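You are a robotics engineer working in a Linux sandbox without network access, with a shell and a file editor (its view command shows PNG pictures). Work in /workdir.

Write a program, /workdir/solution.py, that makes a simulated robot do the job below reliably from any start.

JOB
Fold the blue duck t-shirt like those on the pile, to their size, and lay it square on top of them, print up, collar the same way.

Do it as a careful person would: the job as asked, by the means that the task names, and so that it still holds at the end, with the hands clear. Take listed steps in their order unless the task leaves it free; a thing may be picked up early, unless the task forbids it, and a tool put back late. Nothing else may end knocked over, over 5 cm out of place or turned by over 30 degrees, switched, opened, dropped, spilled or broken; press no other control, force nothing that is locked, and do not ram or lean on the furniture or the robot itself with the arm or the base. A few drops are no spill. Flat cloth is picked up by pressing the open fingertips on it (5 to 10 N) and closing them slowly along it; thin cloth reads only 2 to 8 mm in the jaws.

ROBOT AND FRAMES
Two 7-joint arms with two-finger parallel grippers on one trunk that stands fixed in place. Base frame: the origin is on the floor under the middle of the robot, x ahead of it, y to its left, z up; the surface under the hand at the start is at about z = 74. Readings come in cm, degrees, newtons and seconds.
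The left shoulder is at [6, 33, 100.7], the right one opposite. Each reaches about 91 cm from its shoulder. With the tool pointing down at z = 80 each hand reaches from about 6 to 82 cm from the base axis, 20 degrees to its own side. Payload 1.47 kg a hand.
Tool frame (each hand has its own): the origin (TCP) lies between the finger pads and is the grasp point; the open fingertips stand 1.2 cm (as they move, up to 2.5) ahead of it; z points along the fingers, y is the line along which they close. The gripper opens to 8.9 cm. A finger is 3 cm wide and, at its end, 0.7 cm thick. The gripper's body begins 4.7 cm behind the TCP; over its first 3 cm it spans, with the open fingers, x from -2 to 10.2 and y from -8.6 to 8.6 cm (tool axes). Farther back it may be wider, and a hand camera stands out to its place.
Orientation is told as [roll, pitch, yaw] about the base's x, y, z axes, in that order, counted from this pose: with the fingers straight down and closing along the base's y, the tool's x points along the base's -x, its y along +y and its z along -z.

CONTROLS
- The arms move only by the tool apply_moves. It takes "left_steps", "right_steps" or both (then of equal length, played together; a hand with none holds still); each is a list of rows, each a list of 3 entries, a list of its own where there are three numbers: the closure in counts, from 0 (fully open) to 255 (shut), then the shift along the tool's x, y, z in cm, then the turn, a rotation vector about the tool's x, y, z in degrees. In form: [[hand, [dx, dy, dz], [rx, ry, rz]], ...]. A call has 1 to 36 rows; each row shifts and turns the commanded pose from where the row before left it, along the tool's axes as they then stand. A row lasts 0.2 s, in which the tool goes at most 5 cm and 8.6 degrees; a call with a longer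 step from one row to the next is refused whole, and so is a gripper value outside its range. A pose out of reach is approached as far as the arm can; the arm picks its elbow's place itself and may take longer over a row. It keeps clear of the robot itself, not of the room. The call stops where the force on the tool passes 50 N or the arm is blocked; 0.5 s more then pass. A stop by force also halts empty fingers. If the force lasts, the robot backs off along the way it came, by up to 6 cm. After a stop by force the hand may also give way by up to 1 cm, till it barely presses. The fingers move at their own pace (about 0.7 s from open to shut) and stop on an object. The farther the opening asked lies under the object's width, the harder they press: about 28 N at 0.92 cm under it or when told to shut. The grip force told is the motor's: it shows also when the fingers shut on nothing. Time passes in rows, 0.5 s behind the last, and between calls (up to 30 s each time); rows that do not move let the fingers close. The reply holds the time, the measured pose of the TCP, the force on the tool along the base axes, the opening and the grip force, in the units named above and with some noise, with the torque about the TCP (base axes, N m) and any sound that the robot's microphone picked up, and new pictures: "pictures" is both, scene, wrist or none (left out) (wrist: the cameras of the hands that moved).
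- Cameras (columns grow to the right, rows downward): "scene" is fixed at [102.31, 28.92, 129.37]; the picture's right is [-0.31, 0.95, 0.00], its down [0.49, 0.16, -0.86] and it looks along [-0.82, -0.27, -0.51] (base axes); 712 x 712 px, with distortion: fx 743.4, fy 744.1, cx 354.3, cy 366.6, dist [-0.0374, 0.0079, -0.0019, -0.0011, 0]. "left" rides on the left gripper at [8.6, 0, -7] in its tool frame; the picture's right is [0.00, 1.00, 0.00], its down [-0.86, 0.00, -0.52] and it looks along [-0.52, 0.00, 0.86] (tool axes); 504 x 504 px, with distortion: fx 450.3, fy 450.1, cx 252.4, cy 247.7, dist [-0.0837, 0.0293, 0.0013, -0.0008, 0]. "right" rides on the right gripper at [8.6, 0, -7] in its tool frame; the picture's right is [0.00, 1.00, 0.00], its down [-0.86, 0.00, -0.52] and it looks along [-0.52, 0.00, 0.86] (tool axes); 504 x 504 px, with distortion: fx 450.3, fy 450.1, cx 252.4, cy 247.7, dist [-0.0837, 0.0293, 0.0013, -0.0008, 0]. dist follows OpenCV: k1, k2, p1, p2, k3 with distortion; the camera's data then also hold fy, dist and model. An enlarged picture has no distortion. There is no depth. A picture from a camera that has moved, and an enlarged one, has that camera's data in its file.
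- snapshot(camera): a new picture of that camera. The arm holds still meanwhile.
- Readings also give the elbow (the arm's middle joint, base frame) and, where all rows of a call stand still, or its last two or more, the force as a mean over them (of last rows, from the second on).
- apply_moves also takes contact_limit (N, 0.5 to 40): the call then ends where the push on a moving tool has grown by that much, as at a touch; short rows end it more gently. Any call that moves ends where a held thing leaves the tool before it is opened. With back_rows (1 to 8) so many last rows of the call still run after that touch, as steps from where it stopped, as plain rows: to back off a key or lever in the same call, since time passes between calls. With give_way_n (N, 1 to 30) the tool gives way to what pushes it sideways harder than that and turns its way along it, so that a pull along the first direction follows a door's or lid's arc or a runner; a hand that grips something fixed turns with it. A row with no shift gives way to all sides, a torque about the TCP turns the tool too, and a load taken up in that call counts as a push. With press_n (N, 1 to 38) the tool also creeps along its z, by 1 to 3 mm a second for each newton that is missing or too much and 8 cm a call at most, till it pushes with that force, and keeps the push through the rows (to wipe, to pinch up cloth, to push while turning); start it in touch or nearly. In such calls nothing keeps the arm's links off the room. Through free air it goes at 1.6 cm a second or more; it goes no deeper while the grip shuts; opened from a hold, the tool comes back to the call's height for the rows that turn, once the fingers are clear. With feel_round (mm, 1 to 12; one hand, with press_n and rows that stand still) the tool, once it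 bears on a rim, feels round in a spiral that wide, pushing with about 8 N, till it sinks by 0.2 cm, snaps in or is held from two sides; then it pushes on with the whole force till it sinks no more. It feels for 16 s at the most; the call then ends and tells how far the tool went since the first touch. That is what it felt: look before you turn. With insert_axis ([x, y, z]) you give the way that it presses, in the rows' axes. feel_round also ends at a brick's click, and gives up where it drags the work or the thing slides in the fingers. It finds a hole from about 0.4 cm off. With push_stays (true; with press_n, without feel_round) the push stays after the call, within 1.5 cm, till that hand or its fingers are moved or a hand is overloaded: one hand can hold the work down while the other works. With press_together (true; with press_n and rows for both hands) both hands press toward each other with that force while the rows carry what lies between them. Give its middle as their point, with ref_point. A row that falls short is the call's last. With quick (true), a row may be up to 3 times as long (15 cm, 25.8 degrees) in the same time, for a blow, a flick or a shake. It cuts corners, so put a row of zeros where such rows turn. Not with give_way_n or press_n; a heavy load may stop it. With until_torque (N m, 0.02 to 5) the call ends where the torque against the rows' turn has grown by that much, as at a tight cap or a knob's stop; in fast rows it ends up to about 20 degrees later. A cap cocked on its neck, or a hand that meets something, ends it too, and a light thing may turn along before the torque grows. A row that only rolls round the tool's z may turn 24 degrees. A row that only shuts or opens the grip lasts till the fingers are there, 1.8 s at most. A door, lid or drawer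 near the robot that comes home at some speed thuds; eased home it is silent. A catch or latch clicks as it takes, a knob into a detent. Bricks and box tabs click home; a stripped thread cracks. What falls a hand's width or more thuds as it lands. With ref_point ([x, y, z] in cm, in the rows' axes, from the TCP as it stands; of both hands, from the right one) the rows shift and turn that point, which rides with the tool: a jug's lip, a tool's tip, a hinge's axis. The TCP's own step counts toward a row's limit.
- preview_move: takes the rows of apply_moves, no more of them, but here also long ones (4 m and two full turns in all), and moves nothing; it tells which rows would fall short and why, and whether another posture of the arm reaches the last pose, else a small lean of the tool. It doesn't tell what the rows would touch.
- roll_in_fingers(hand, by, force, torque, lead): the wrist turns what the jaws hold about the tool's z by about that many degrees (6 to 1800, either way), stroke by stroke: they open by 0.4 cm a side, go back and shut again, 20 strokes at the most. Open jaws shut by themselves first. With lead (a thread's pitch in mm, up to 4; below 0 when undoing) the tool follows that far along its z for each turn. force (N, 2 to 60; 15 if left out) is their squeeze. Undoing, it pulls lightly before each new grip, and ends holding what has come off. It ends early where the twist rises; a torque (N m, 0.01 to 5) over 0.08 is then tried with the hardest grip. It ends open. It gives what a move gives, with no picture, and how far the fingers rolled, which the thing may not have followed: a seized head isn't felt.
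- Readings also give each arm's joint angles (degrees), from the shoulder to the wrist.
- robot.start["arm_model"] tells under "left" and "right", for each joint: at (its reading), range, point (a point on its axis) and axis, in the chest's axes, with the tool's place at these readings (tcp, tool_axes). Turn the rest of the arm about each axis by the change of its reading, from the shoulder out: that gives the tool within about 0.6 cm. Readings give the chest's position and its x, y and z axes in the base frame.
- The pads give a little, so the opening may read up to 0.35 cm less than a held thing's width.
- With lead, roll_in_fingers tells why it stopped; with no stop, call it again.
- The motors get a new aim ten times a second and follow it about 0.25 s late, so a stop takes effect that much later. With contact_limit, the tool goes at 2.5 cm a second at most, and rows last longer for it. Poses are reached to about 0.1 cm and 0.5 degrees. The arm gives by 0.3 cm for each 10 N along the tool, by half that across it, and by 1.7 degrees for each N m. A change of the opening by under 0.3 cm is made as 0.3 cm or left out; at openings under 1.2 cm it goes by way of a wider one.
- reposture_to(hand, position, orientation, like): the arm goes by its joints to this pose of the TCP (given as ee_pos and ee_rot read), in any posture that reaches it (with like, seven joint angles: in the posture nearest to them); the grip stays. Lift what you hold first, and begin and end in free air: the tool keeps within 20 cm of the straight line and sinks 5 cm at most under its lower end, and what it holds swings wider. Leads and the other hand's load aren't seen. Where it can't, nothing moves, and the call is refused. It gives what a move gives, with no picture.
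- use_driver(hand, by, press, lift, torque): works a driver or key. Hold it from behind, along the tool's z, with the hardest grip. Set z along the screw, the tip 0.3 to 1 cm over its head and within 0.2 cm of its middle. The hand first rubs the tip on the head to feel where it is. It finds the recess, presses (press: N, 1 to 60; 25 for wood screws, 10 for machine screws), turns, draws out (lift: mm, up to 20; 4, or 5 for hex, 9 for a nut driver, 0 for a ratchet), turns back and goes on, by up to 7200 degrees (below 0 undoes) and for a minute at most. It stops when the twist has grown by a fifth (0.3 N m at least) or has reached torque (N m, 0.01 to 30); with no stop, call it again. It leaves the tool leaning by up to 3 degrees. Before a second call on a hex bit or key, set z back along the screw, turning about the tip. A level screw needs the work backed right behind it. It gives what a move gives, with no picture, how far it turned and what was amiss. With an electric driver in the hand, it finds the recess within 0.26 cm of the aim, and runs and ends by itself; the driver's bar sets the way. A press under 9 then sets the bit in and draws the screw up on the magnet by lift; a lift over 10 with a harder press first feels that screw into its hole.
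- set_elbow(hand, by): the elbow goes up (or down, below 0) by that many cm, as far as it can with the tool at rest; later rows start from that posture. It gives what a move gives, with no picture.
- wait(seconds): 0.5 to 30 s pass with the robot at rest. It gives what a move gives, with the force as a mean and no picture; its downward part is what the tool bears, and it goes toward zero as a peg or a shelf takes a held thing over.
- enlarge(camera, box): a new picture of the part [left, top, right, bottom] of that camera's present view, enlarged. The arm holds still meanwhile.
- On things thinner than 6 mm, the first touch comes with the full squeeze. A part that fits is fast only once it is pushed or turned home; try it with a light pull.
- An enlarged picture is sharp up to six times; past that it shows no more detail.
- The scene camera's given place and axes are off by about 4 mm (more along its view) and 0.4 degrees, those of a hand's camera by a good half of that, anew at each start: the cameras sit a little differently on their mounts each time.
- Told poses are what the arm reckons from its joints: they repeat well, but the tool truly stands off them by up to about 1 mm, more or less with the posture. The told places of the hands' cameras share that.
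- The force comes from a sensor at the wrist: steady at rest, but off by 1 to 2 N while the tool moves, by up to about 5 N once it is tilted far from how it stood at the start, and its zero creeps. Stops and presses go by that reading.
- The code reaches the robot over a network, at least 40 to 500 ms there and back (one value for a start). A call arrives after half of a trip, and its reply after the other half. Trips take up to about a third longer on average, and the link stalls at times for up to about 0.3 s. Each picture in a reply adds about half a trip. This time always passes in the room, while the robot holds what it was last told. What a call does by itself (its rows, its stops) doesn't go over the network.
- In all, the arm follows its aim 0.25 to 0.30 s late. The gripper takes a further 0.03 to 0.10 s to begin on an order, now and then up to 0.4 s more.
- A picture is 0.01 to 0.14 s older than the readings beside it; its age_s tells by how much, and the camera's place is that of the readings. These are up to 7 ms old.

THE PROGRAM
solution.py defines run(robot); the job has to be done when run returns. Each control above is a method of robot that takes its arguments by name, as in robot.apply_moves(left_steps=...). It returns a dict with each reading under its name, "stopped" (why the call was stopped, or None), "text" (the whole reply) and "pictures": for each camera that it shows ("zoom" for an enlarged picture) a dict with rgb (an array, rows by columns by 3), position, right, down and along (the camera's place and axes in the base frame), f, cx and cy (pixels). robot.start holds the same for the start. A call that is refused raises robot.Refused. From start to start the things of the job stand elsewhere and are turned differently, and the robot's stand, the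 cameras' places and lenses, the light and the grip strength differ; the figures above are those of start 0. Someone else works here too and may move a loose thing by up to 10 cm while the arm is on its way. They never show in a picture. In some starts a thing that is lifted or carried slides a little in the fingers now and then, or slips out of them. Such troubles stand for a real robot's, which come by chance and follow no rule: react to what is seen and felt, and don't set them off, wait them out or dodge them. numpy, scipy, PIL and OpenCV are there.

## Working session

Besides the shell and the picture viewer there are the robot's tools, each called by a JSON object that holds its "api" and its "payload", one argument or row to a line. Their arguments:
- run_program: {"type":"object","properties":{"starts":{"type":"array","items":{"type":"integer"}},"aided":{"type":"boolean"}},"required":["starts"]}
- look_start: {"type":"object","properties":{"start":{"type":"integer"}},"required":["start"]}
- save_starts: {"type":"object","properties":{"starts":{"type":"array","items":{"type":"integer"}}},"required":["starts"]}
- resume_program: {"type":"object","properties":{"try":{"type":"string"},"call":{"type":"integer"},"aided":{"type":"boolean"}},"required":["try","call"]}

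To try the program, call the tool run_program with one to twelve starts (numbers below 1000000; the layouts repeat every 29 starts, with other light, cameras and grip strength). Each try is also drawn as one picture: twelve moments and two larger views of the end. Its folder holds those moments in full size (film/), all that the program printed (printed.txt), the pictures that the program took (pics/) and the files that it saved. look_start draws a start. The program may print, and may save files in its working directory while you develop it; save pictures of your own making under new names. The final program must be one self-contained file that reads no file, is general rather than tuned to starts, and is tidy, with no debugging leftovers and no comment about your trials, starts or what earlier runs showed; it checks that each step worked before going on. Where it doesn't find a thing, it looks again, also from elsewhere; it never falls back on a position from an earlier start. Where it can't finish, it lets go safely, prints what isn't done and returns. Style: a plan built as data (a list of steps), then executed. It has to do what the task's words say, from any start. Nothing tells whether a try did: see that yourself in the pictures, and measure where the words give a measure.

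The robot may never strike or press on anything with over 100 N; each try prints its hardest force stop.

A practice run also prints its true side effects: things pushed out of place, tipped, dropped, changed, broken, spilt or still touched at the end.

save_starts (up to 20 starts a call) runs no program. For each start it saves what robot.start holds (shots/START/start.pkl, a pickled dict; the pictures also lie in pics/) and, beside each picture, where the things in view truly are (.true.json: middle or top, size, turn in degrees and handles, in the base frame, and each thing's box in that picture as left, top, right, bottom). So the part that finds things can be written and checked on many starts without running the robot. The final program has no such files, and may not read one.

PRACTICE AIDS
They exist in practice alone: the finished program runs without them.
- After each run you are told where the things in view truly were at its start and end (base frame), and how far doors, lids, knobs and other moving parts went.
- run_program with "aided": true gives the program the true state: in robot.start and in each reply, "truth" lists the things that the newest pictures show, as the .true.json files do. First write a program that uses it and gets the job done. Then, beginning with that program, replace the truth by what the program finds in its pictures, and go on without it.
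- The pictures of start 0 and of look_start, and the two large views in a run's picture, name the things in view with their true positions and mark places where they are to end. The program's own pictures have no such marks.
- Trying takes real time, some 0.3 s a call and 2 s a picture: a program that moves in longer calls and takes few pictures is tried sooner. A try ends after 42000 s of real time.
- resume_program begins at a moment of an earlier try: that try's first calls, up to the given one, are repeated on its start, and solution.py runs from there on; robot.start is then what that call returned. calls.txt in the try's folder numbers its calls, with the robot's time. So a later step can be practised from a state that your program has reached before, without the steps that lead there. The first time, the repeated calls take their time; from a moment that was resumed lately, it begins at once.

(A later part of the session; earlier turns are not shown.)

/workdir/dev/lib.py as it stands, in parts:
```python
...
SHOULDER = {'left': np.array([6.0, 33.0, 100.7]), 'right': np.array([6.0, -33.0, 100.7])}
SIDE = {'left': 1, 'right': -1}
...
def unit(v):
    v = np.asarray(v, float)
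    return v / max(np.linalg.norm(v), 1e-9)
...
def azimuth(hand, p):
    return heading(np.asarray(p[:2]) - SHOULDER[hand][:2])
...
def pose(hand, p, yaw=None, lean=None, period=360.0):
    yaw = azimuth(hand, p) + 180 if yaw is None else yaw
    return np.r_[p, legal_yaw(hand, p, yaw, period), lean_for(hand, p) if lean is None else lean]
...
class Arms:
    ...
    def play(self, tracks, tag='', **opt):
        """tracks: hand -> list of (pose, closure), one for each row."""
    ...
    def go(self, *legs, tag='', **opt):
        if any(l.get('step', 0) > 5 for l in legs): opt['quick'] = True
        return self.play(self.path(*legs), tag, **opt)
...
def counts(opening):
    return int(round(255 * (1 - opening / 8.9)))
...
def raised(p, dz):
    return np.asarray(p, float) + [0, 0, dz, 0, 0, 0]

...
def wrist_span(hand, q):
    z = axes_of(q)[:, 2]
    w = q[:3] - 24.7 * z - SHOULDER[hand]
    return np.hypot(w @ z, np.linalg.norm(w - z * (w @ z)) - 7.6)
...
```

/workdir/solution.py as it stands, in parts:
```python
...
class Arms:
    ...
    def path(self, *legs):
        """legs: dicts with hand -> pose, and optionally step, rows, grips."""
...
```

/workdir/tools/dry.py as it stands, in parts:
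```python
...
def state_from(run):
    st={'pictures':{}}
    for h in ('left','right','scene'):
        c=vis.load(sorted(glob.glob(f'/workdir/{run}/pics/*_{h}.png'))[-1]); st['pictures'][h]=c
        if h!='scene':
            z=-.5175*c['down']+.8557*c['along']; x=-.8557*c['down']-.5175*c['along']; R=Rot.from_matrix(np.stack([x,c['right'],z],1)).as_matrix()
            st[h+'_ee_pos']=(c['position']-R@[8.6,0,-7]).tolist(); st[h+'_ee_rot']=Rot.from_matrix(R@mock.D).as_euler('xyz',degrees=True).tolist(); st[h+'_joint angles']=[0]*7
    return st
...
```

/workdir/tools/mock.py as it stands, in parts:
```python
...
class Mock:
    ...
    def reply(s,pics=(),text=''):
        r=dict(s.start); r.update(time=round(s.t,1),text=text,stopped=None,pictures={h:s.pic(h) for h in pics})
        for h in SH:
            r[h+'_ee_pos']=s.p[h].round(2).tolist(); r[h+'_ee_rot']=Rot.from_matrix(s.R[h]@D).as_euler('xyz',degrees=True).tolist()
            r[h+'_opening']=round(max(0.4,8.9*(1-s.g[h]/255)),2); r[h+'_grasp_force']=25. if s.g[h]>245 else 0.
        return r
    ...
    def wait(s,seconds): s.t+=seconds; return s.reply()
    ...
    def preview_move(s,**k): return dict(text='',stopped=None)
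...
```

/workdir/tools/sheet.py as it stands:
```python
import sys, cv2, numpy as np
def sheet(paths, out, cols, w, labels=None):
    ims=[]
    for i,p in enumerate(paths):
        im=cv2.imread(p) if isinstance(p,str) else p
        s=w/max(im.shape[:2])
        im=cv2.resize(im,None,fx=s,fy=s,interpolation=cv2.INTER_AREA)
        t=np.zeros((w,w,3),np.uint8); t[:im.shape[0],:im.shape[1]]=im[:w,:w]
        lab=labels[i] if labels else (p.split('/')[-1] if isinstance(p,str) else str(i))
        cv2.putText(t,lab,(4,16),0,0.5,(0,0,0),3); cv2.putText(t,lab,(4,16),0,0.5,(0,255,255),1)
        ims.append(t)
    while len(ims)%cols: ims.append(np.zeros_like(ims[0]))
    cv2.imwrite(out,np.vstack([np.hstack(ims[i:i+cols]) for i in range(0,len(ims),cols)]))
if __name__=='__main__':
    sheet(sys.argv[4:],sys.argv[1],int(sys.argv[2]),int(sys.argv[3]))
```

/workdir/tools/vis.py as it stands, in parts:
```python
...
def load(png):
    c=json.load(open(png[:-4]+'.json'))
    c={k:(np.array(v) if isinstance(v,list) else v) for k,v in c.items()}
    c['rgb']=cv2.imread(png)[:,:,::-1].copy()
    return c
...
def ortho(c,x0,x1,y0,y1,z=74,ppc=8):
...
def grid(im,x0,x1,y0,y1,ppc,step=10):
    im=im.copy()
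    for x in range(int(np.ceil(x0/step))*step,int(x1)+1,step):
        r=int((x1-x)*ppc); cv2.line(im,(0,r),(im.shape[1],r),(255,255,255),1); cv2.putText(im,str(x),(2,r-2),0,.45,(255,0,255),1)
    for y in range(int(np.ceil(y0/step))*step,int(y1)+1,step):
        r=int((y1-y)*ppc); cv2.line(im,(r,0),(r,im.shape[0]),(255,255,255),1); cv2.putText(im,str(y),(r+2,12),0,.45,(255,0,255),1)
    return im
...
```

```bash
cd /workdir && cat > tmp/d4.py <<'EOF'
import sys,os,runpy; sys.path.insert(0,'/workdir/tools')
import mock, dry, numpy as np, cv2
f=runpy.run_path('/workdir/solution.py')['run']; os.chdir('/workdir/tmp'); open('log.txt','w')
B=mock.B; P=mock.PPC
tex=np.zeros(((B[1]-B[0])*P,(B[3]-B[2])*P,3),np.uint8); tex[:]=(200,160,100)
half=[(0,0),(0,14.5),(22,14.5),(19,21),(27,25.5),(34,14.5),(36,5.5),(34.5,0)]
pts=[(75-a,-3+b) for a,b in half]+[(75-a,-3-b) for a,b in half[::-1]]
cv2.fillPoly(tex,[np.array([[(B[3]-y)*P,(B[1]-x)*P] for x,y in pts],np.int32)],(50,110,160))
truth=[dict(name='shirt',own_corners=[[74,10,74],[74,-16,74],[48,21,74],[48,-27,74]],neck=[40,-3,74],lies_open=.95,top_z=75)]
f(mock.Mock(1,tex=tex,state=dry.state_from('runs/008_start1'),truth=truth))
print(''.join(l for l in open('log.txt') if not l.startswith(('     truth','     tray'))))
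EOF
python3 tmp/d4.py | cut -c1-200
```

```text
#1 over t=1.9 real=0  L [45.8 14.0 85.6] F[0.0 0.0 0.0] o=4.01 R [61.9 -0.8 85.6] F[0.0 0.0 0.0] o=4.01
#2 pinch t=4.2 real=0  L [45.8 14.0 76.6] F[0.0 0.0 0.0] o=0.4 R [61.9 -0.8 76.6] F[0.0 0.0 0.0] o=0.4
#3 hang t=7.5 real=0  L [78.6 9.0 114.9] F[0.0 0.0 0.0] o=0.4 R [78.7 -15.0 114.9] F[0.0 0.0 0.0] o=0.4
#4 lay t=11.6 real=0  L [34.3 10.0 91.0] F[0.0 0.0 0.0] o=2.51 R [34.3 -16.0 91.0] F[0.0 0.0 0.0] o=2.51
#5 look t=13.5 real=0  L [47.0 13.0 118.0] F[0.0 0.0 0.0] o=8.9 R [47.0 -19.0 118.0] F[0.0 0.0 0.0] o=8.9
sleeveL left edge 21.43586026842828 (18.5, np.float64(20.23586026842828), np.float64(1.0641397315717214), np.float64(9.435860268428279), 35)
#6 over t=15.0 real=0  L [55.5 17.4 85.6] F[0.0 0.0 0.0] o=4.01 R [35.0 -42.0 115.0] F[0.0 0.0 0.0] o=8.9
#7 pinch t=17.3 real=1  L [55.5 17.4 76.6] F[0.0 0.0 0.0] o=0.4 R [35.0 -42.0 115.0] F[0.0 0.0 0.0] o=8.9
#8 sleeveL t=20.8 real=1  L [55.3 -5.2 88.6] F[0.0 0.0 0.0] o=2.51 R [35.0 -42.0 115.0] F[0.0 0.0 0.0] o=8.9
     WARN left far row 12: 63.6 at [55. -5. 86.]
     WARN left far row 13: 64.0 at [55. -5. 89.]
#9 look t=22.3 real=1  L [48.0 13.0 118.0] F[0.0 0.0 0.0] o=8.9 R [48.0 -19.0 118.0] F[0.0 0.0 0.0] o=8.9
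hemL left edge 14.445921428525708 (2.2, np.float64(13.245921428525708), np.float64(5.054078571474292), np.float64(3.9459214285257076), 35)
#10 over t=23.8 real=1  L [71.8 10.4 85.6] F[0.0 0.0 0.0] o=4.01 R [35.0 -42.0 115.0] F[0.0 0.0 0.0] o=8.9
#11 pinch t=26.1 real=1  L [71.8 10.4 76.6] F[0.0 0.0 0.0] o=0.4 R [35.0 -42.0 115.0] F[0.0 0.0 0.0] o=8.9
#12 hemL t=29.6 real=1  L [69.5 -0.2 88.6] F[0.0 0.0 0.0] o=2.51 R [35.0 -42.0 115.0] F[0.0 0.0 0.0] o=8.9
#13 look t=31.1 real=1  L [48.0 13.0 118.0] F[0.0 0.0 0.0] o=8.9 R [48.0 -19.0 118.0] F[0.0 0.0 0.0] o=8.9
bothR right edge 23.02866172271314 (21, np.float64(21.82866172271314), np.float64(-0.5286617227131387), np.float64(11.028661722713139), 0)
bothR left edge 14.580315283561735 (2.2, np.float64(13.380315283561735), np.float64(3.9196847164382653), np.float64(4.580315283561735), 20)
#14 over t=32.8 real=1  L [70.6 -15.7 85.2] F[0.0 0.0 0.0] o=4.01 R [53.0 -25.0 85.6] F[0.0 0.0 0.0] o=4.01
#15 pinch t=35.1 real=1  L [70.6 -15.7 76.2] F[0.0 0.0 0.0] o=0.4 R [53.0 -25.0 76.6] F[0.0 0.0 0.0] o=0.4
#16 bothR t=38.6 real=1  L [70.9 -4.6 88.9] F[0.0 0.0 0.0] o=2.51 R [53.0 -2.9 89.4] F[0.0 0.0 0.0] o=2.51
#17 look t=40.1 real=1  L [48.0 13.0 118.0] F[0.0 0.0 0.0] o=8.9 R [48.0 -19.0 118.0] F[0.0 0.0 0.0] o=8.9
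```

{"api": "resume_program", "payload": {
  "try": "008_start1",
  "call": 18,
  "aided": true
}}

```text
start 1: the program ran to its end; ended at 130 s after 19 calls; force stops 0; side effects: none; picture: runs/009_start1/film.png
truly, at the start (base frame, cm): blue duck t-shirt middle [56.1, -3.5, 77.5], its own corners (two of the hem, then the upper outer ends) [[60.1, -5.2, 74.6], [54.3, -5.8, 74.5], [48.8, -9.0, 74.5], [59.7, 1.4, 74.5]], the middle of its top edge [50.2, -3.7, 76.6], 20% lying open; washing tray middle [56.3, -4.6, 77.2], turned -73.0 degrees
truly, at the end (base frame, cm): blue duck t-shirt middle [54.9, -0.7, 74.5], its own corners (two of the hem, then the upper outer ends) [[75.7, 15.2, 74.2], [75.8, -12.5, 74.2], [48.0, -18.1, 74.1], [46.9, 18.2, 74.6]], the middle of its top edge [36.2, -2.0, 74.2], 90% lying open
```

```bash
cd /workdir && cat runs/009_start1/log.txt | cut -c1-230; ls runs/009_start1/pics | grep png | tr '\n' ' '; tail -22 runs/009_start1/calls.txt | tr '\n' ';'
```

```text
#1 over t=68.0 real=1064  L [45.7 14.0 85.6] F[0.0 -0.3 0.1] o=4.0 R [62.1 -0.7 85.7] F[0.1 -0.2 0.5] o=4.0
#2 pinch t=77.8 real=1438  L [45.8 14.0 76.8] F[0.6 -1.5 2.8] o=0.36 R [62.1 -0.7 76.7] F[-0.7 -0.1 2.0] o=0.24
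     truth [[60.3, -4.4, 75.5], [42.6, -22.0, 74.6], [66.6, -14.0, 74.4], [39.2, 17.4, 75.3]] [56.1, 9.5, 74.2] 0.49 79.0
#3 hang t=81.7 real=1600  L [78.7 9.1 114.9] F[0.0 -0.6 -0.4] o=0.36 R [78.7 -14.9 115.0] F[0.6 -0.5 0.2] o=0.24
     truth [[79.9, 12.7, 74.9], [77.9, -11.4, 74.8], [76.4, -18.7, 101.2], [81.5, 15.5, 103.3]] [80.3, -2.6, 116.0] 0.14 117.8
#4 lay t=88.8 real=1798  L [34.2 10.0 91.1] F[-0.1 -0.4 -0.5] o=2.56 R [34.4 -16.0 87.9] F[0.0 -1.0 0.2] o=2.56
     right hand out of reach, approached as far as the arm can: row 17 (row 17: the arm would meet the robot's body; short by 3.0 cm and 0.0 degrees)
#5 look t=90.4 real=1808  L [36.4 10.5 95.5] F[-0.1 0.1 -0.3] o=8.88 R [34.4 -15.9 87.9] F[0.4 -1.1 0.3] o=8.88
     right hand out of reach, approached as far as the arm can: row 1 (row 1: the arm would meet the robot's body; short by 5.5 cm and 17.0 degrees)
     truth [[76.3, 14.4, 74.2], [75.8, -12.5, 74.2], [48.0, -18.2, 74.1], [47.0, 18.1, 74.6]] [36.1, -2.1, 74.2] 0.89 76.9
sleeveL left edge 15.15264179894199 (18.5, np.float64(13.952641798941992), np.float64(7.347358201058009), np.float64(3.152641798941991), 35)
#6 over t=93.2 real=1824  L [40.5 11.3 93.5] F[0.1 0.3 0.1] o=4.04 R [34.4 -15.9 87.9] F[0.1 -0.8 0.4] o=8.88
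     right hand out of reach, approached as far as the arm can: row 1 (row 1: the arm would meet the robot's body; short by 7.5 cm and 17.0 degrees)
#7 pinch t=107.9 real=2421  L [57.0 14.4 76.6] F[0.2 0.1 1.2] o=0.28 R [34.4 -15.9 87.9] F[0.2 -1.1 0.3] o=8.88
     truth [[76.2, 14.9, 74.2], [75.8, -12.5, 74.2], [48.0, -18.1, 74.1], [46.9, 18.2, 74.6]] [36.2, -2.0, 74.2] 0.89 76.9
#8 sleeveL t=109.6 real=2499  L [57.0 13.5 78.5] F[0.3 0.1 -0.4] o=0.28 R [34.4 -15.9 87.9] F[0.4 -1.4 0.2] o=8.88
     left hand out of reach, approached as far as the arm can: row 2 (row 2: joint 1, 6 at its end (1 is at the shoulder); short by 0.8 cm and 2.0 degrees)
#9 look t=112.4 real=2561  L [50.2 16.3 117.9] F[0.1 0.5 -0.2] o=8.88 R [50.0 -15.8 118.0] F[0.2 -1.0 0.4] o=8.88
     truth [[75.7, 15.2, 74.2], [75.8, -12.5, 74.2], [48.0, -18.1, 74.1], [46.9, 18.2, 74.6]] [36.2, -2.0, 74.2] 0.9 76.9
hemL left edge 15.502192157734193 (2.2, np.float64(14.302192157734194), np.float64(3.997807842265807), np.float64(5.002192157734193), 35)
#10 over t=114.7 real=2574  L [64.0 15.7 98.3] F[-0.5 -0.1 -0.2] o=3.96 R [38.7 -35.5 115.7] F[-0.2 0.1 0.1] o=8.88
     left hand out of reach, approached as far as the arm can: row 3 (row 3: joint 1 at its end (1 is at the shoulder); short by 6.0 cm and 7.0 degrees)
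#11 pinch t=116.6 real=2586  L [64.2 15.7 97.8] F[-0.3 0.0 -0.3] o=3.96 R [38.7 -35.5 115.8] F[-0.2 -0.3 0.0] o=8.88
     left hand out of reach, approached as far as the arm can: row 1 (row 1: joint 1 at its end (1 is at the shoulder); short by 3.1 cm and 3.0 degrees)
     truth [[75.7, 15.2, 74.2], [75.8, -12.5, 74.2], [48.0, -18.1, 74.1], [46.9, 18.2, 74.6]] [36.2, -2.0, 74.2] 0.9 76.9
#12 hemL t=117.7 real=2593  L [64.3 15.8 97.2] F[0.1 0.1 -0.1] o=0.0 R [38.7 -35.5 115.8] F[0.1 -0.5 0.1] o=8.88
     left hand out of reach, approached as far as the arm can: row 1 (row 1: joint 1 at its end (1 is at the shoulder); short by 3.6 cm and 3.0 degrees)
#13 look t=120.3 real=2611  L [50.0 16.2 118.0] F[0.1 0.1 0.1] o=8.88 R [50.1 -15.8 118.0] F[0.0 -0.9 0.1] o=8.88
     truth [[75.7, 15.2, 74.2], [75.8, -12.5, 74.2], [48.0, -18.1, 74.1], [46.9, 18.2, 74.6]] [36.2, -2.0, 74.2] 0.9 76.9
bothR right edge 17.894351587372782 (21, np.float64(16.694351587372783), np.float64(4.605648412627218), np.float64(5.894351587372782), 0)
bothR left edge 15.548197776765614 (2.2, np.float64(14.348197776765614), np.float64(2.9518022232343863), np.float64(5.548197776765614), 20)
#14 over t=123.5 real=2627  L [63.4 -0.2 99.2] F[0.2 0.1 0.1] o=4.0 R [53.4 -16.2 98.5] F[0.0 -0.4 0.8] o=3.96
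     left hand out of reach, approached as far as the arm can: row 3 (row 3: joint 1 at its end (1 is at the shoulder); short by 1.5 cm and 1.0 degrees)
#15 pinch t=124.7 real=2638  L [63.5 -0.3 99.1] F[-0.1 0.1 0.0] o=4.0 R [53.7 -16.3 95.6] F[0.2 -0.3 0.4] o=3.96
     left hand out of reach, approached as far as the arm can: row 1 (row 1: joint 1 at its end (1 is at the shoulder); short by 3.7 cm and 1.0 degrees)
     truth [[75.7, 15.2, 74.2], [75.8, -12.5, 74.2], [48.0, -18.1, 74.1], [46.9, 18.2, 74.6]] [36.2, -2.0, 74.2] 0.9 76.9
#16 bothR t=126.5 real=2648  L [63.5 -0.3 99.0] F[-0.1 -0.1 0.1] o=0.0 R [54.0 -16.2 92.8] F[0.0 -0.3 0.0] o=0.0
     left hand out of reach, approached as far as the arm can: row 1 (row 1: joint 1 at its end (1 is at the shoulder); short by 4.2 cm and 2.0 degrees)
#17 look t=129.2 real=2664  L [50.1 16.2 118.0] F[0.0 0.4 0.0] o=8.88 R [50.2 -15.8 117.9] F[0.2 -0.8 0.2] o=8.88
     truth [[75.7, 15.2, 74.2], [75.8, -12.5, 74.2], [48.0, -18.1, 74.1], [46.9, 18.2, 74.6]] [36.2, -2.0, 74.2] 0.9 76.9
029_zoom.png 031_left.png 031_right.png 033_left.png 033_right.png 033_scene.png 036_left.png 036_right.png 037_zoom.png 038_zoom.png 040_left.png 043_left.png 043_right.png 046_left.png 048_left.png 048_right.png 051_left.png 051_right.png 053_left.png 053_right.png 16 59.2 s apply_moves;17 64.4 s apply_moves;18 64.9 s enlarge;19 68.0 s apply_moves;20 77.8 s apply_moves;21 81.7 s apply_moves;22 88.8 s apply_moves;23 90.4 s apply_moves;24 91.0 s enlarge;25 91.4 s enlarge;26 93.2 s apply_moves;27 107.9 s apply_moves;28 109.6 s apply_moves;29 112.4 s apply_moves;30 114.7 s apply_moves;31 116.6 s apply_moves;32 117.7 s apply_moves;33 120.3 s apply_moves;34 123.5 s apply_moves;35 124.7 s apply_moves;36 126.5 s apply_moves;37 129.2 s apply_moves;
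```

View /workdir/runs/009_start1/film.png

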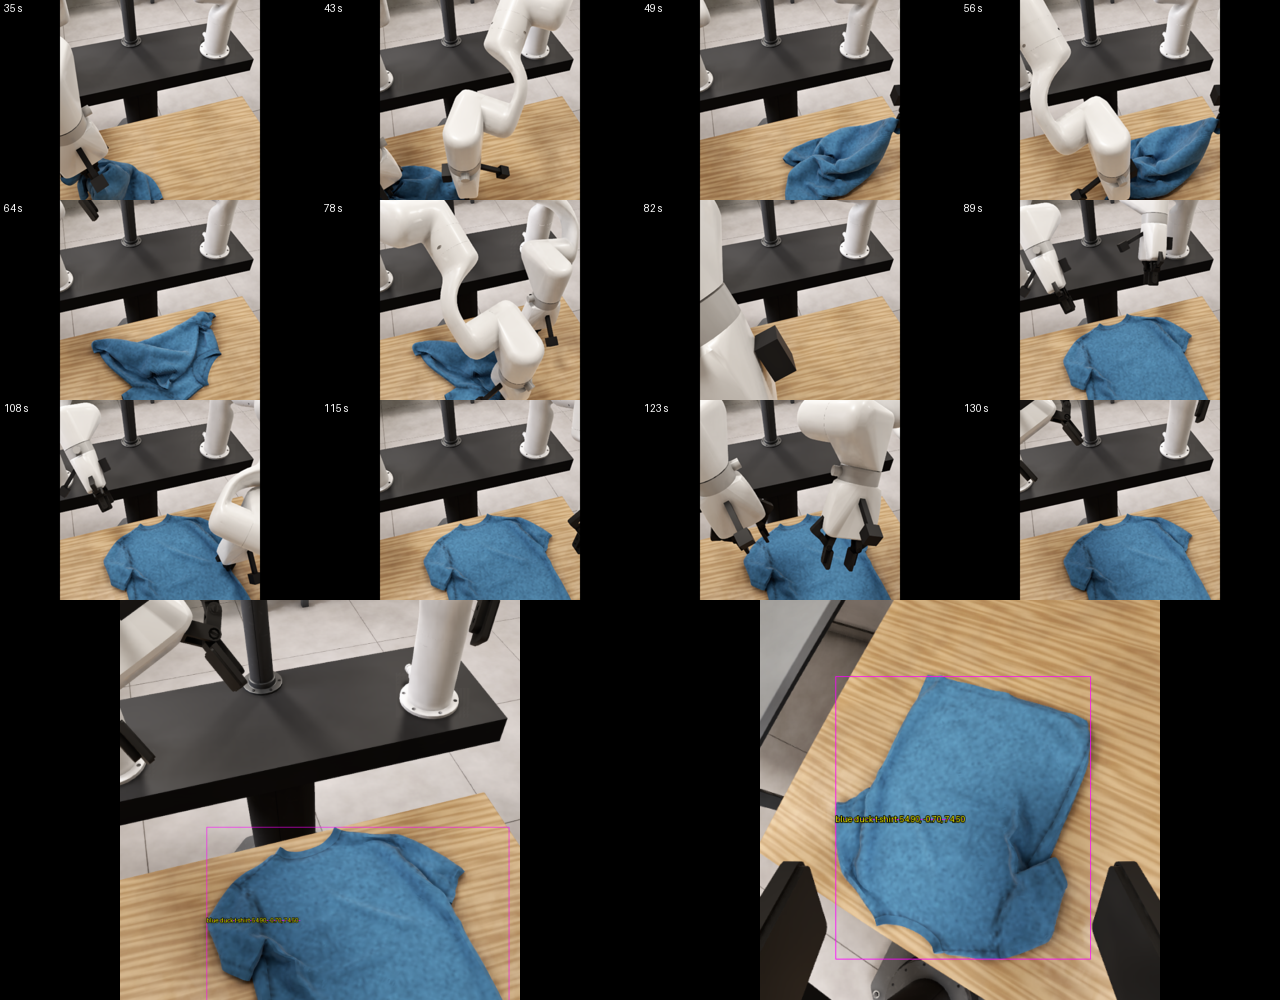

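```bash
cd /workdir && python3 - <<'EOF'
import sys; sys.path.insert(0,'tools')
import vis, cv2, numpy as np
ims=[]
for f in ['053_left','053_right']:
    c=vis.load(f'runs/009_start1/pics/{f}.png')
    im,ok,uv=vis.ortho(c,28,86,-30,30,74.3,11)
    ims.append(vis.grid(im,28,86,-30,30,11))
cv2.imwrite('tmp/a.png',np.hstack(ims)[:,:,::-1])
EOF
python3 tools/sheet.py tmp/b.png 3 440 runs/009_start1/pics/031_left.png runs/009_start1/pics/031_right.png runs/009_start1/pics/033_scene.png runs/009_start1/pics/033_left.png runs/009_start1/pics/033_right.png runs/009_start1/pics/040_left.png
```

```text
(no output)
```

View /workdir/tmp/a.png

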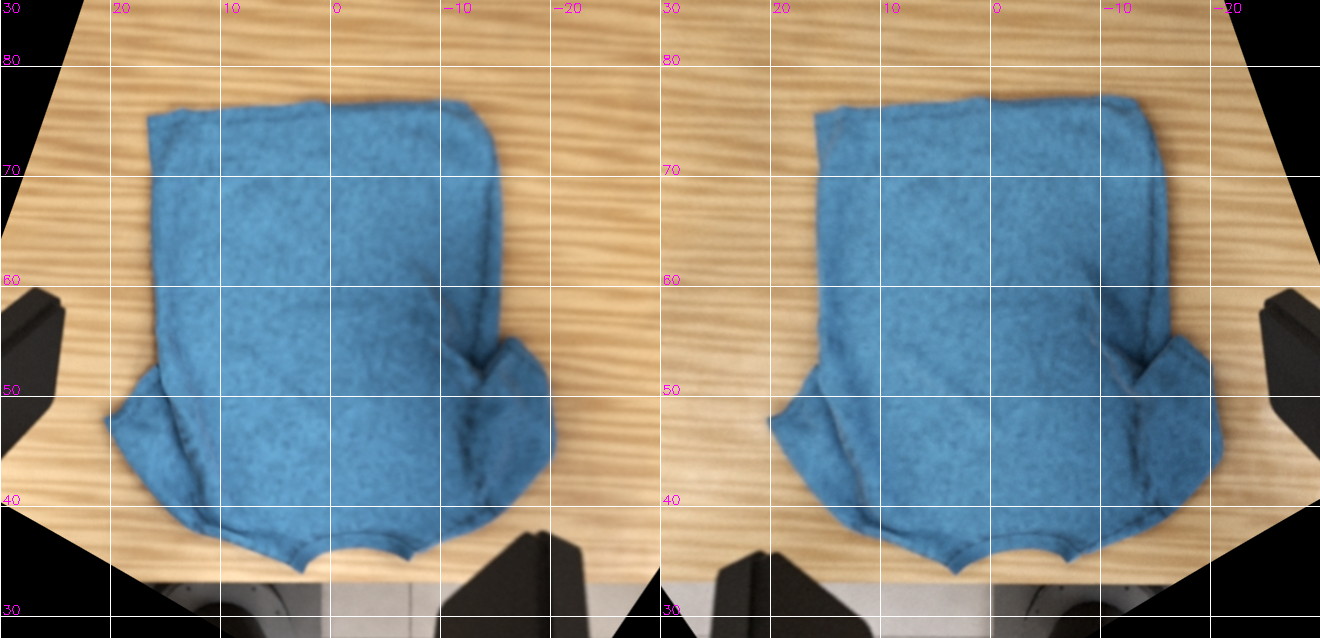

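View /workdir/tmp/b.png

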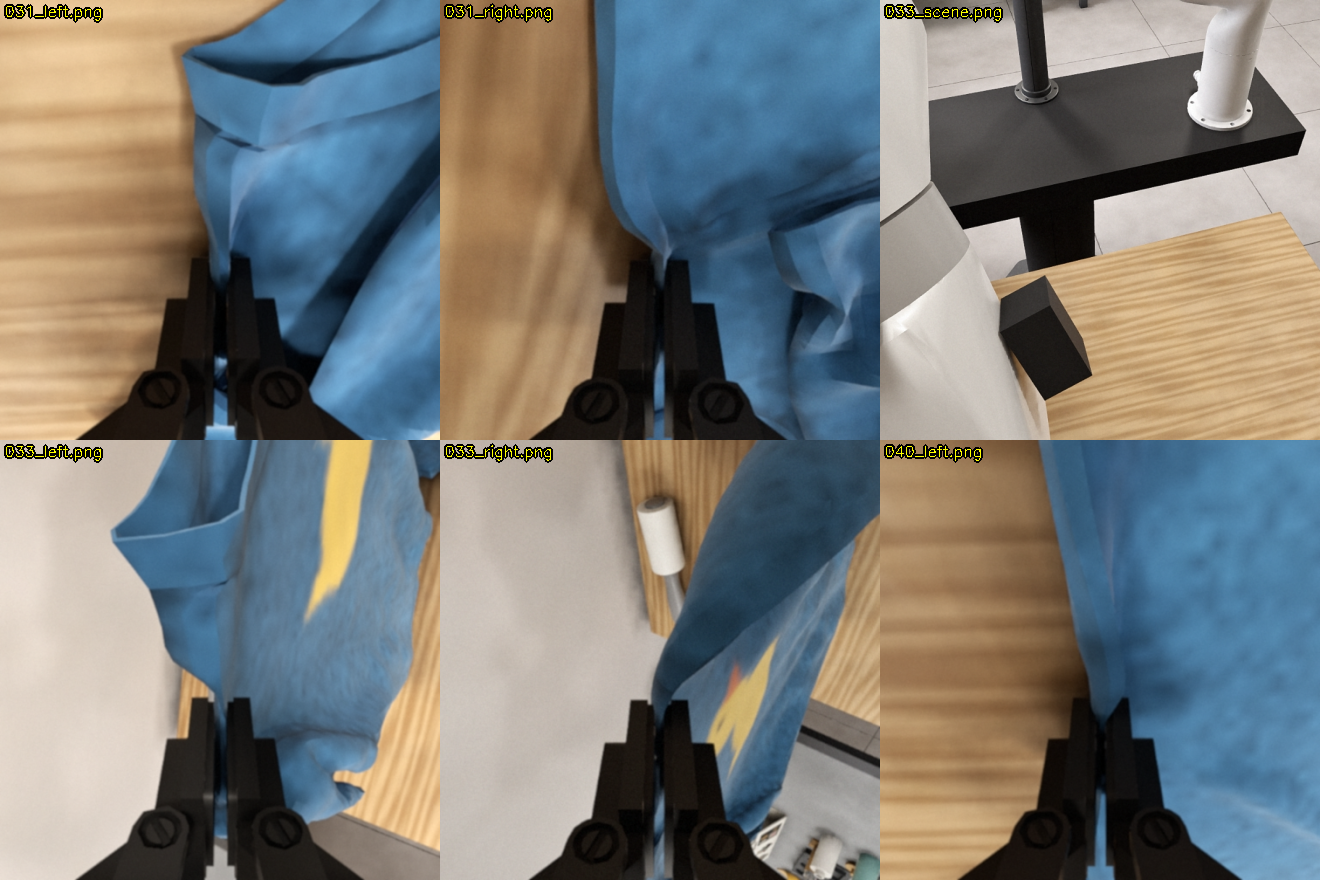

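```bash
cd /workdir && python3 - <<'EOF'
import pickle, numpy as np
s=pickle.load(open('shots/1/start.pkl','rb'))
print(s.keys())
m=s['arm_model']
for h in ('left','right'):
    print(h)
    v=m[h]
    for k in v:
        if isinstance(v[k],list) and isinstance(v[k][0],dict):
            for j in v[k]: print('  ',j)
        else: print('  ',k,v[k])
print({k:m[k] for k in m if k not in('left','right')})
print(s['text'])
for i in range(0,29):
    s=pickle.load(open(f'shots/{i}/start.pkl','rb')); print(i,s['left_ee_pos'],s['left_joint angles'],s['right_ee_pos'],s['right_joint angles'])
EOF
head -c 1500 runs/009_start1/pics/053_left.json; ls runs/009_start1
```

```text
dict_keys(['stopped', 'text', 'time', 'left_ee_pos', 'left_ee_rot', 'left_wrist_force', 'left_wrist_torque', 'left_opening', 'left_grasp_force', 'left_joint angles', 'left_elbow', 'right_ee_pos', 'right_ee_rot', 'right_wrist_force', 'right_wrist_torque', 'right_opening', 'right_grasp_force', 'right_joint angles', 'right_elbow', 'chest position', 'chest axes', 'pictures', 'arm_model'])
left
   at [40.17, -12.13, -13.05, 116.02, -3.04, 75.56, -152.21]
   range [[-175.0, 175.0], [-116.0, 118.0], [-175.0, 175.0], [-3.0, 181.0], [-175.0, 175.0], [-95.0, 178.0], [-175.0, 175.0]]
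   point [[6.0, 33.0, 0.0], [6.0, 33.0, 0.0], [1.3, 36.97, 28.65], [5.88, 34.65, 29.72], [37.03, 18.46, 28.84], [37.03, 18.46, 28.84], [43.79, 14.89, 19.17]]
   axis [[0.0, 0.0, -1.0], [0.6451, 0.7641, 0.0], [0.1605, -0.1355, -0.9777], [0.4596, 0.8868, -0.0475], [-0.8554, 0.4565, 0.2449], [0.4717, 0.8818, 0.0039], [-0.0059, -0.0013, 1.0]]
   slides [False, False, False, False, False, False, False]
   tcp [43.88, 14.91, 4.19]
   tool_axes [[-1.0, 0.0061, -0.0059], [0.0061, 1.0, 0.0013], [0.0059, 0.0013, -1.0]]
right
   at [81.12, -28.75, -49.45, 124.52, -22.13, 76.16, -138.96]
   range [[-175.0, 175.0], [-116.0, 118.0], [-175.0, 175.0], [-3.0, 181.0], [-175.0, 175.0], [-95.0, 178.0], [-175.0, 175.0]]
   point [[6.0, -33.0, 0.0], [6.0, -33.0, 0.0], [3.83, -46.92, 25.69], [8.23, -44.58, 27.33], [36.55, -23.85, 26.11], [36.55, -23.85, 26.11], [42.28, -18.87, 16.41]]
   axis [[0.0, 0.0, 1.0], [-0.988, 0.1543, 0.0], [-0.0742, -0.4752, 0.8768], [-0.5396, 0.7585, 0.3654], [0.733, 0.6367, -0.2393], [-0.6558, 0.7549, -0.0004], [0.0003, -0.0003, -1.0]]
   slides [False, False, False, False, False, False, False]
   tcp [42.29, -18.87, 1.43]
   tool_axes [[-1.0, 0.0011, -0.0003], [0.0011, 1.0, -0.0003], [0.0003, -0.0003, -1.0]]
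{}
time: 0.0
left_ee_pos: [43.87, 14.89, 104.91]
left_ee_rot: [0.1, -0.3, -0.4]
left_wrist_force: [0.0, 0.0, 0.0]
left_wrist_torque: [0.0, 0.0, 0.0]
left_opening: 8.88
left_grasp_force: 0.0
left_joint angles: [40.2, -12.1, -13.1, 116.0, -3.0, 75.6, -152.2]
left_elbow: [5.9, 34.7, 130.42]
right_ee_pos: [42.29, -18.89, 102.15]
right_ee_rot: [0.0, 0.0, -0.1]
right_wrist_force: [0.0, 0.0, 0.0]
right_wrist_torque: [0.0, 0.0, 0.0]
right_opening: 8.88
right_grasp_force: 0.1
right_joint angles: [81.1, -28.7, -49.4, 124.5, -22.1, 76.2, -139.0]
right_elbow: [8.19, -44.58, 128.02]
chest position: [0.02, 0.01, 100.7]
chest axes: [[1.0, -0.0002, 0.0], [0.0002, 1.0, 0.0], [0.0, 0.0, 1.0]]
0 [48.59, 32.84, 103.7] [72.8, -25.3, -60.8, 115.6, -22.5, 78.2, -160.8] [46.58, -16.89, 100.74] [102.6, -27.9, -68.8, 117.4, -26.9, 75.2, -136.2]
1 [43.87, 14.89, 104.91] [40.2, -12.1, -13.1, 116.0, -3.0, 75.6, -152.2] [42.29, -18.89, 102.15] [81.1, -28.7, -49.4, 124.5, -22.1, 76.2, -139.0]
2 [36.85, 13.21, 111.32] [60.4, -22.8, -21.4, 113.5, -8.1, 87.9, -139.2] [36.79, -13.37, 109.65] [58.9, -23.4, -20.6, 116.9, -8.1, 85.2, -139.5]
3 [46.25, -1.22, 107.01] [31.6, 10.1, 9.9, 87.8, -1.7, 82.2, -138.4] [38.68, -36.79, 106.89] [-63.6, -41.7, 39.2, 126.0, 24.9, 88.8, 147.2]
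4 [38.56, 6.82, 110.85] [37.6, -11.4, 1.0, 105.8, 0.2, 85.4, -141.4] [38.23, -26.04, 111.44] [75.4, -42.1, -39.8, 117.3, -25.6, 96.9, -139.5]
5 [49.23, 5.29, 110.58] [9.2, 8.7, 26.3, 84.6, -3.8, 87.6, -144.7] [45.07, -39.27, 104.82] [-60.8, -23.6, 42.9, 119.8, 16.2, 78.4, 156.3]
6 [37.75, 10.42, 107.7] [51.2, -17.9, -13.2, 116.6, -4.1, 80.9, -140.8] [39.78, -23.74, 105.92] [75.8, -39.0, -43.6, 124.5, -25.9, 86.3, -138.7]
7 [42.54, 32.29, 106.79] [53.1, -30.8, -39.7, 121.3, -19.2, 83.8, -160.2] [38.65, -6.63, 109.63] [37.3, -11.2, 1.4, 107.6, 0.3, 83.6, -141.2]
8 [35.32, 16.93, 110.65] [52.6, -28.9, -17.3, 119.7, -8.3, 88.2, -142.4] [42.12, -19.21, 107.15] [81.6, -29.5, -47.0, 117.1, -21.2, 84.4, -139.2]
9 [40.04, 23.25, 108.53] [62.5, -30.9, -34.5, 120.2, -17.0, 86.3, -146.9] [43.93, -14.6, 101.42] [83.3, -18.1, -51.1, 120.2, -14.8, 72.0, -141.7]
10 [46.16, 3.9, 98.49] [26.7, 4.4, 9.5, 108.9, -0.8, 66.8, -143.4] [38.83, -25.02, 109.6] [75.7, -41.0, -41.0, 119.7, -25.6, 93.2, -139.2]
11 [36.35, 14.59, 110.79] [60.4, -25.6, -22.0, 116.4, -9.3, 87.6, -139.2] [40.85, -21.7, 102.63] [78.2, -35.3, -47.3, 127.3, -25.5, 79.5, -138.2]
12 [36.74, 13.5, 108.37] [61.3, -24.5, -22.7, 119.4, -9.2, 83.4, -138.5] [39.93, -23.4, 107.52] [76.9, -38.1, -43.3, 121.5, -25.1, 88.4, -138.9]
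13 [41.95, 19.52, 106.59] [38.3, -19.2, -14.9, 119.3, -4.9, 79.3, -154.8] [54.73, -30.46, 102.27] [105.2, -31.6, -85.0, 103.9, -31.8, 80.7, -153.0]
14 [38.69, 25.36, 110.76] [83.9, -46.0, -43.4, 117.3, -30.1, 98.4, -134.2] [44.95, -10.86, 100.59] [30.2, -5.4, -0.5, 116.4, -0.1, 68.9, -150.4]
15 [41.03, 21.44, 105.24] [77.8, -34.1, -45.4, 123.0, -23.8, 83.0, -139.2] [44.54, -12.55, 101.34] [45.0, -8.2, -16.0, 117.8, -2.4, 70.1, -150.1]
16 [37.64, 10.7, 108.27] [39.3, -17.7, -3.4, 115.9, -1.1, 81.8, -143.9] [37.94, -26.42, 106.85] [73.1, -45.0, -41.1, 126.1, -27.6, 90.7, -138.9]
17 [39.84, 23.58, 106.2] [82.3, -42.8, -46.5, 123.5, -29.6, 89.1, -134.9] [37.7, -10.68, 106.38] [47.1, -18.0, -10.1, 119.1, -3.2, 78.8, -141.9]
18 [35.48, 16.43, 111.14] [62.1, -29.4, -23.6, 117.9, -11.2, 89.5, -138.7] [44.56, -12.53, 105.85] [45.1, -8.7, -15.8, 111.0, -2.4, 77.4, -150.0]
19 [37.24, 12.09, 110.19] [60.6, -21.2, -21.3, 114.2, -7.6, 85.7, -138.9] [47.77, -32.17, 104.05] [67.1, -23.6, -55.4, 116.7, -19.9, 78.0, -161.8]
20 [44.27, 45.97, 109.48] [-73.5, -21.5, 44.4, 110.3, 15.0, 85.6, 147.6] [46.27, -0.84, 102.66] [29.0, 7.3, 10.3, 98.4, -1.3, 74.4, -140.4]
21 [41.44, 20.52, 108.71] [37.5, -20.6, -14.7, 117.0, -5.1, 83.0, -155.7] [43.4, -15.78, 101.15] [83.1, -21.2, -51.1, 122.2, -17.2, 72.3, -140.7]
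22 [43.18, 16.63, 106.83] [39.4, -14.5, -13.6, 114.9, -3.4, 79.3, -153.2] [43.37, -16.16, 105.27] [85.4, -23.6, -50.8, 116.3, -18.4, 79.6, -139.4]
23 [37.84, 10.18, 109.55] [50.7, -17.0, -12.5, 112.8, -3.7, 83.8, -140.8] [37.9, -26.52, 109.84] [74.2, -43.9, -39.9, 120.8, -26.5, 95.1, -139.4]
24 [36.8, 13.47, 108.16] [61.2, -24.3, -22.7, 119.7, -9.2, 83.0, -138.6] [36.67, -13.73, 111.4] [57.3, -23.3, -19.3, 114.1, -7.6, 88.0, -140.2]
25 [43.85, 14.87, 104.65] [40.3, -11.9, -13.3, 116.1, -2.8, 75.5, -152.0] [43.5, -15.86, 105.95] [85.6, -22.8, -50.7, 114.9, -17.8, 80.4, -139.7]
26 [42.12, 19.16, 105.02] [62.1, -22.4, -34.3, 121.1, -12.7, 78.0, -147.4] [37.97, -9.71, 111.28] [46.8, -15.6, -8.9, 109.0, -2.4, 86.4, -141.6]
27 [37.53, 11.12, 107.28] [51.7, -19.1, -14.0, 118.1, -4.8, 80.5, -140.6] [36.5, -28.48, 109.22] [72.6, -49.0, -38.7, 124.1, -28.4, 96.8, -138.9]
28 [37.78, 37.42, 111.55] [-65.3, -41.1, 36.3, 118.6, 22.8, 95.9, 146.3] [46.21, 2.52, 101.64] [33.3, 11.6, 9.2, 94.6, -2.0, 73.9, -137.2]
{"position": [52.29, 17.92, 128.72], "right": [-0.4317, -0.8715, 0.2324], "down": [-0.8961, 0.3849, -0.2209], "along": [0.1031, -0.3037, -0.9471], "f": 450.3, "cx": 252.4, "cy": 247.7, "fy": 450.1, "dist": [-0.0837, 0.0293, 0.0013, -0.0008, 0], "model": "radial", "age_s": 0.031}calls.txt
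film
film.png
log.txt
pics
printed.txt
solution.py
```

```bash
cd /workdir && python3 - <<'EOF'
import json, numpy as np
for i in range(29):
    t=json.load(open(f'shots/{i}/pics/000_scene.true.json'))['things']
    tr=[x for x in t if 'tray' in x['name']]
    c=json.load(open(f'shots/{i}/pics/000_scene.json'))
    if tr:
        tr=tr[0]; print(i,tr['centre'][:2],tr['yaw'],'F~%.0f L~%.0f'%(tr['centre'][0]-22,tr['centre'][1]+35),np.round(c['position']))
    else: print(i,'none',[ (x['name'],x.get('centre')) for x in t],np.round(c['position']))
EOF
```

```text
0 [55.2, 7.4] -80.0 F~33 L~42 [102.  29. 129.]
1 [56.3, -4.6] -73.0 F~34 L~30 [ 85. -15. 146.]
2 none [('blue duck t-shirt', [66.5, -5.9, 77.5])] [ 93. -44. 131.]
3 [51.0, -22.6] -67.0 F~29 L~12 [ 78. -22. 150.]
4 [54.5, -10.0] -100.0 F~32 L~25 [ 83. -49. 131.]
5 [57.1, -13.2] -86.0 F~35 L~22 [  5. -56. 137.]
6 [59.0, -16.2] -70.0 F~37 L~19 [ 83. -31. 147.]
7 [47.8, 6.8] -85.0 F~26 L~42 [ 74.  19. 152.]
8 [52.1, 1.4] -93.0 F~30 L~36 [ 95.  -9. 140.]
9 [59.7, 3.2] -66.0 F~38 L~38 [ 94.  39. 129.]
10 [49.5, -14.9] -99.0 F~28 L~20 [ 82.  -8. 144.]
11 [59.8, -1.1] -108.0 F~38 L~34 [ 89. -24. 146.]
12 [45.7, -3.9] -104.0 F~24 L~31 [ 85.  23. 130.]
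13 [61.1, -1.9] -91.0 F~39 L~33 [101.  13. 148.]
14 [55.2, 6.1] -77.0 F~33 L~41 [ 93.  16. 139.]
15 [61.3, -2.2] -84.0 F~39 L~33 [104.   7. 132.]
16 [42.6, -12.3] -71.0 F~21 L~23 [ -7. -39. 145.]
17 [49.1, 11.7] -70.0 F~27 L~47 [ 70. -19. 147.]
18 [57.0, 11.3] -95.0 F~35 L~46 [ 89.  73. 161.]
19 [55.3, -10.5] -109.0 F~33 L~24 [ 82. -39. 149.]
20 [44.4, 16.7] -81.0 F~22 L~52 [ 83.  60. 136.]
21 [52.8, 10.8] -82.0 F~31 L~46 [ 83. -31. 138.]
22 [41.2, -3.1] -92.0 F~19 L~32 [ 67. -21. 150.]
23 [57.5, -8.7] -96.0 F~36 L~26 [ 77.  32. 145.]
24 [48.0, -6.5] -111.0 F~26 L~28 [ 84.  -9. 140.]
25 [46.7, -7.1] -108.0 F~25 L~28 [ 75. -14. 147.]
26 [45.3, 8.3] -69.0 F~23 L~43 [ 70.  16. 150.]
27 [38.8, -5.1] -97.0 F~17 L~30 [ 71. -14. 150.]
28 [47.7, 17.6] -72.0 F~26 L~53 [ 81.  53. 134.]
```

```bash
cd /workdir && cat > dev/k1.py <<'EOF'
def run(robot):
    a = Arms(robot)
    rng = np.random.default_rng(int(abs(robot.start['left_ee_pos'][0]) * 1000))
    data = []
    keep = lambda r: {k: v for k, v in r.items() if k not in ('pictures', 'arm_model')}
    raw = robot.apply_moves
    class Spy:
        start = robot.start
        def apply_moves(self, **k):
            r = raw(**k); data.append(('move', k, keep(r))); return r
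    a.robot = Spy()
    data.append(('start', robot.start['arm_model'], keep(robot.start)))
    def rand(h):
        while True:
            p = np.array([rng.uniform(28, 80), SIDE[h] * rng.uniform(16, 55), rng.uniform(97, 125)])
            q = pose(h, p, azimuth(h, p) + 180 + rng.uniform(-80, 80))
            q[4:] += unit(p[:2] - SHOULDER[h][:2]) * rng.uniform(0, 25) + rng.normal(0, 10, 2)
            if wrist_span(h, q) < 60: return q
    a.go({h: pose(h, [45, SIDE[h] * 25, 108]) for h in SIDE})
    for dz in (0.01, 0.04, 0.1, 0.25):
        a.go({'grips': {'left': counts(4)}})
        a.go(*[{'left': raised(a.aim['left'], dz * (i + 1)), 'grips': {'left': counts(3 - i)}} for i in range(4)], tag=f'grip {dz}')
    for i in range(10):
        tr = a.path({h: rand(h) for h in SIDE})
        k = len(tr['left']); cuts = [0, 1, 2, k] if i % 2 else [0, k // 2, k]
        for s, e in zip(cuts, cuts[1:]):
            if e > s:
                r = a.play({h: t[s:e] for h, t in tr.items()})
                if 'out of reach' in r['text']: break
        if i % 3 == 0:
            a.go({h: a.aim[h] for h in SIDE}, {'rows': 3}, tag='still')
    for h in SIDE:
        try:
            r = robot.reposture_to(hand=h, position=[55, SIDE[h] * 25, 100], orientation=[0, 0, 170 * SIDE[h]], like=[9, 20, 0, 90, 0, 70, 0]); data.append(('repost', h, keep(r)))
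            r = robot.set_elbow(hand=h, by=-3); data.append(('elbow', h, keep(r)))
            r = robot.set_elbow(hand=h, by=10); data.append(('elbow', h, keep(r)))
        except robot.Refused as e:
            data.append(('refused', h, str(e)))
    for rows in ([[0, [0, 0, 5], [0, 0, 0]]], [[0, [40, 0, 5], [0, 0, 0]], [0, [0, 60, 5], [0, 0, 0]]]):
        data.append(('preview', rows, keep(robot.preview_move(left_steps=rows))))
    data.append(('wait', 0, keep(robot.wait(seconds=0.5))))
    pickle.dump(data, open('kin.pkl', 'wb'))
EOF
cat dev/lib.py dev/k1.py > solution.py && cat >> tools/mock.py <<'EOF'
EOF
python3 - <<'EOF'
import sys,os,runpy; sys.path.insert(0,'/workdir/tools')
import mock
mock.Mock.reposture_to=lambda s,**k:s.reply(); mock.Mock.set_elbow=lambda s,**k:s.reply()
f=runpy.run_path('/workdir/solution.py')['run']; os.chdir('/workdir/tmp'); open('log.txt','w')
f(mock.Mock(1)); print(open('log.txt').read()[-600:])
EOF
```

```text
53.3 22.0 108.5] F[0.0 0.0 0.0] o=0.4 R [71.4 -28.5 106.3] F[0.0 0.0 0.0] o=8.9
#34  t=56.8 real=1  L [72.1 24.1 105.2] F[0.0 0.0 0.0] o=0.4 R [70.8 -38.8 114.8] F[0.0 0.0 0.0] o=8.9
#35  t=57.7 real=1  L [70.9 25.2 104.9] F[0.0 0.0 0.0] o=0.4 R [71.0 -37.7 115.5] F[0.0 0.0 0.0] o=8.9
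#36  t=58.6 real=1  L [69.7 26.4 104.6] F[0.0 0.0 0.0] o=0.4 R [71.1 -36.6 116.2] F[0.0 0.0 0.0] o=8.9
#37  t=61.7 real=1  L [55.5 39.8 101.4] F[0.0 0.0 0.0] o=0.4 R [72.6 -23.5 124.7] F[0.0 0.0 0.0] o=8.9
#38 still t=63.2 real=1  L [55.5 39.8 101.4] F[0.0 0.0 0.0] o=0.4 R [72.6 -23.5 124.7] F[0.0 0.0 0.0] o=8.9
```

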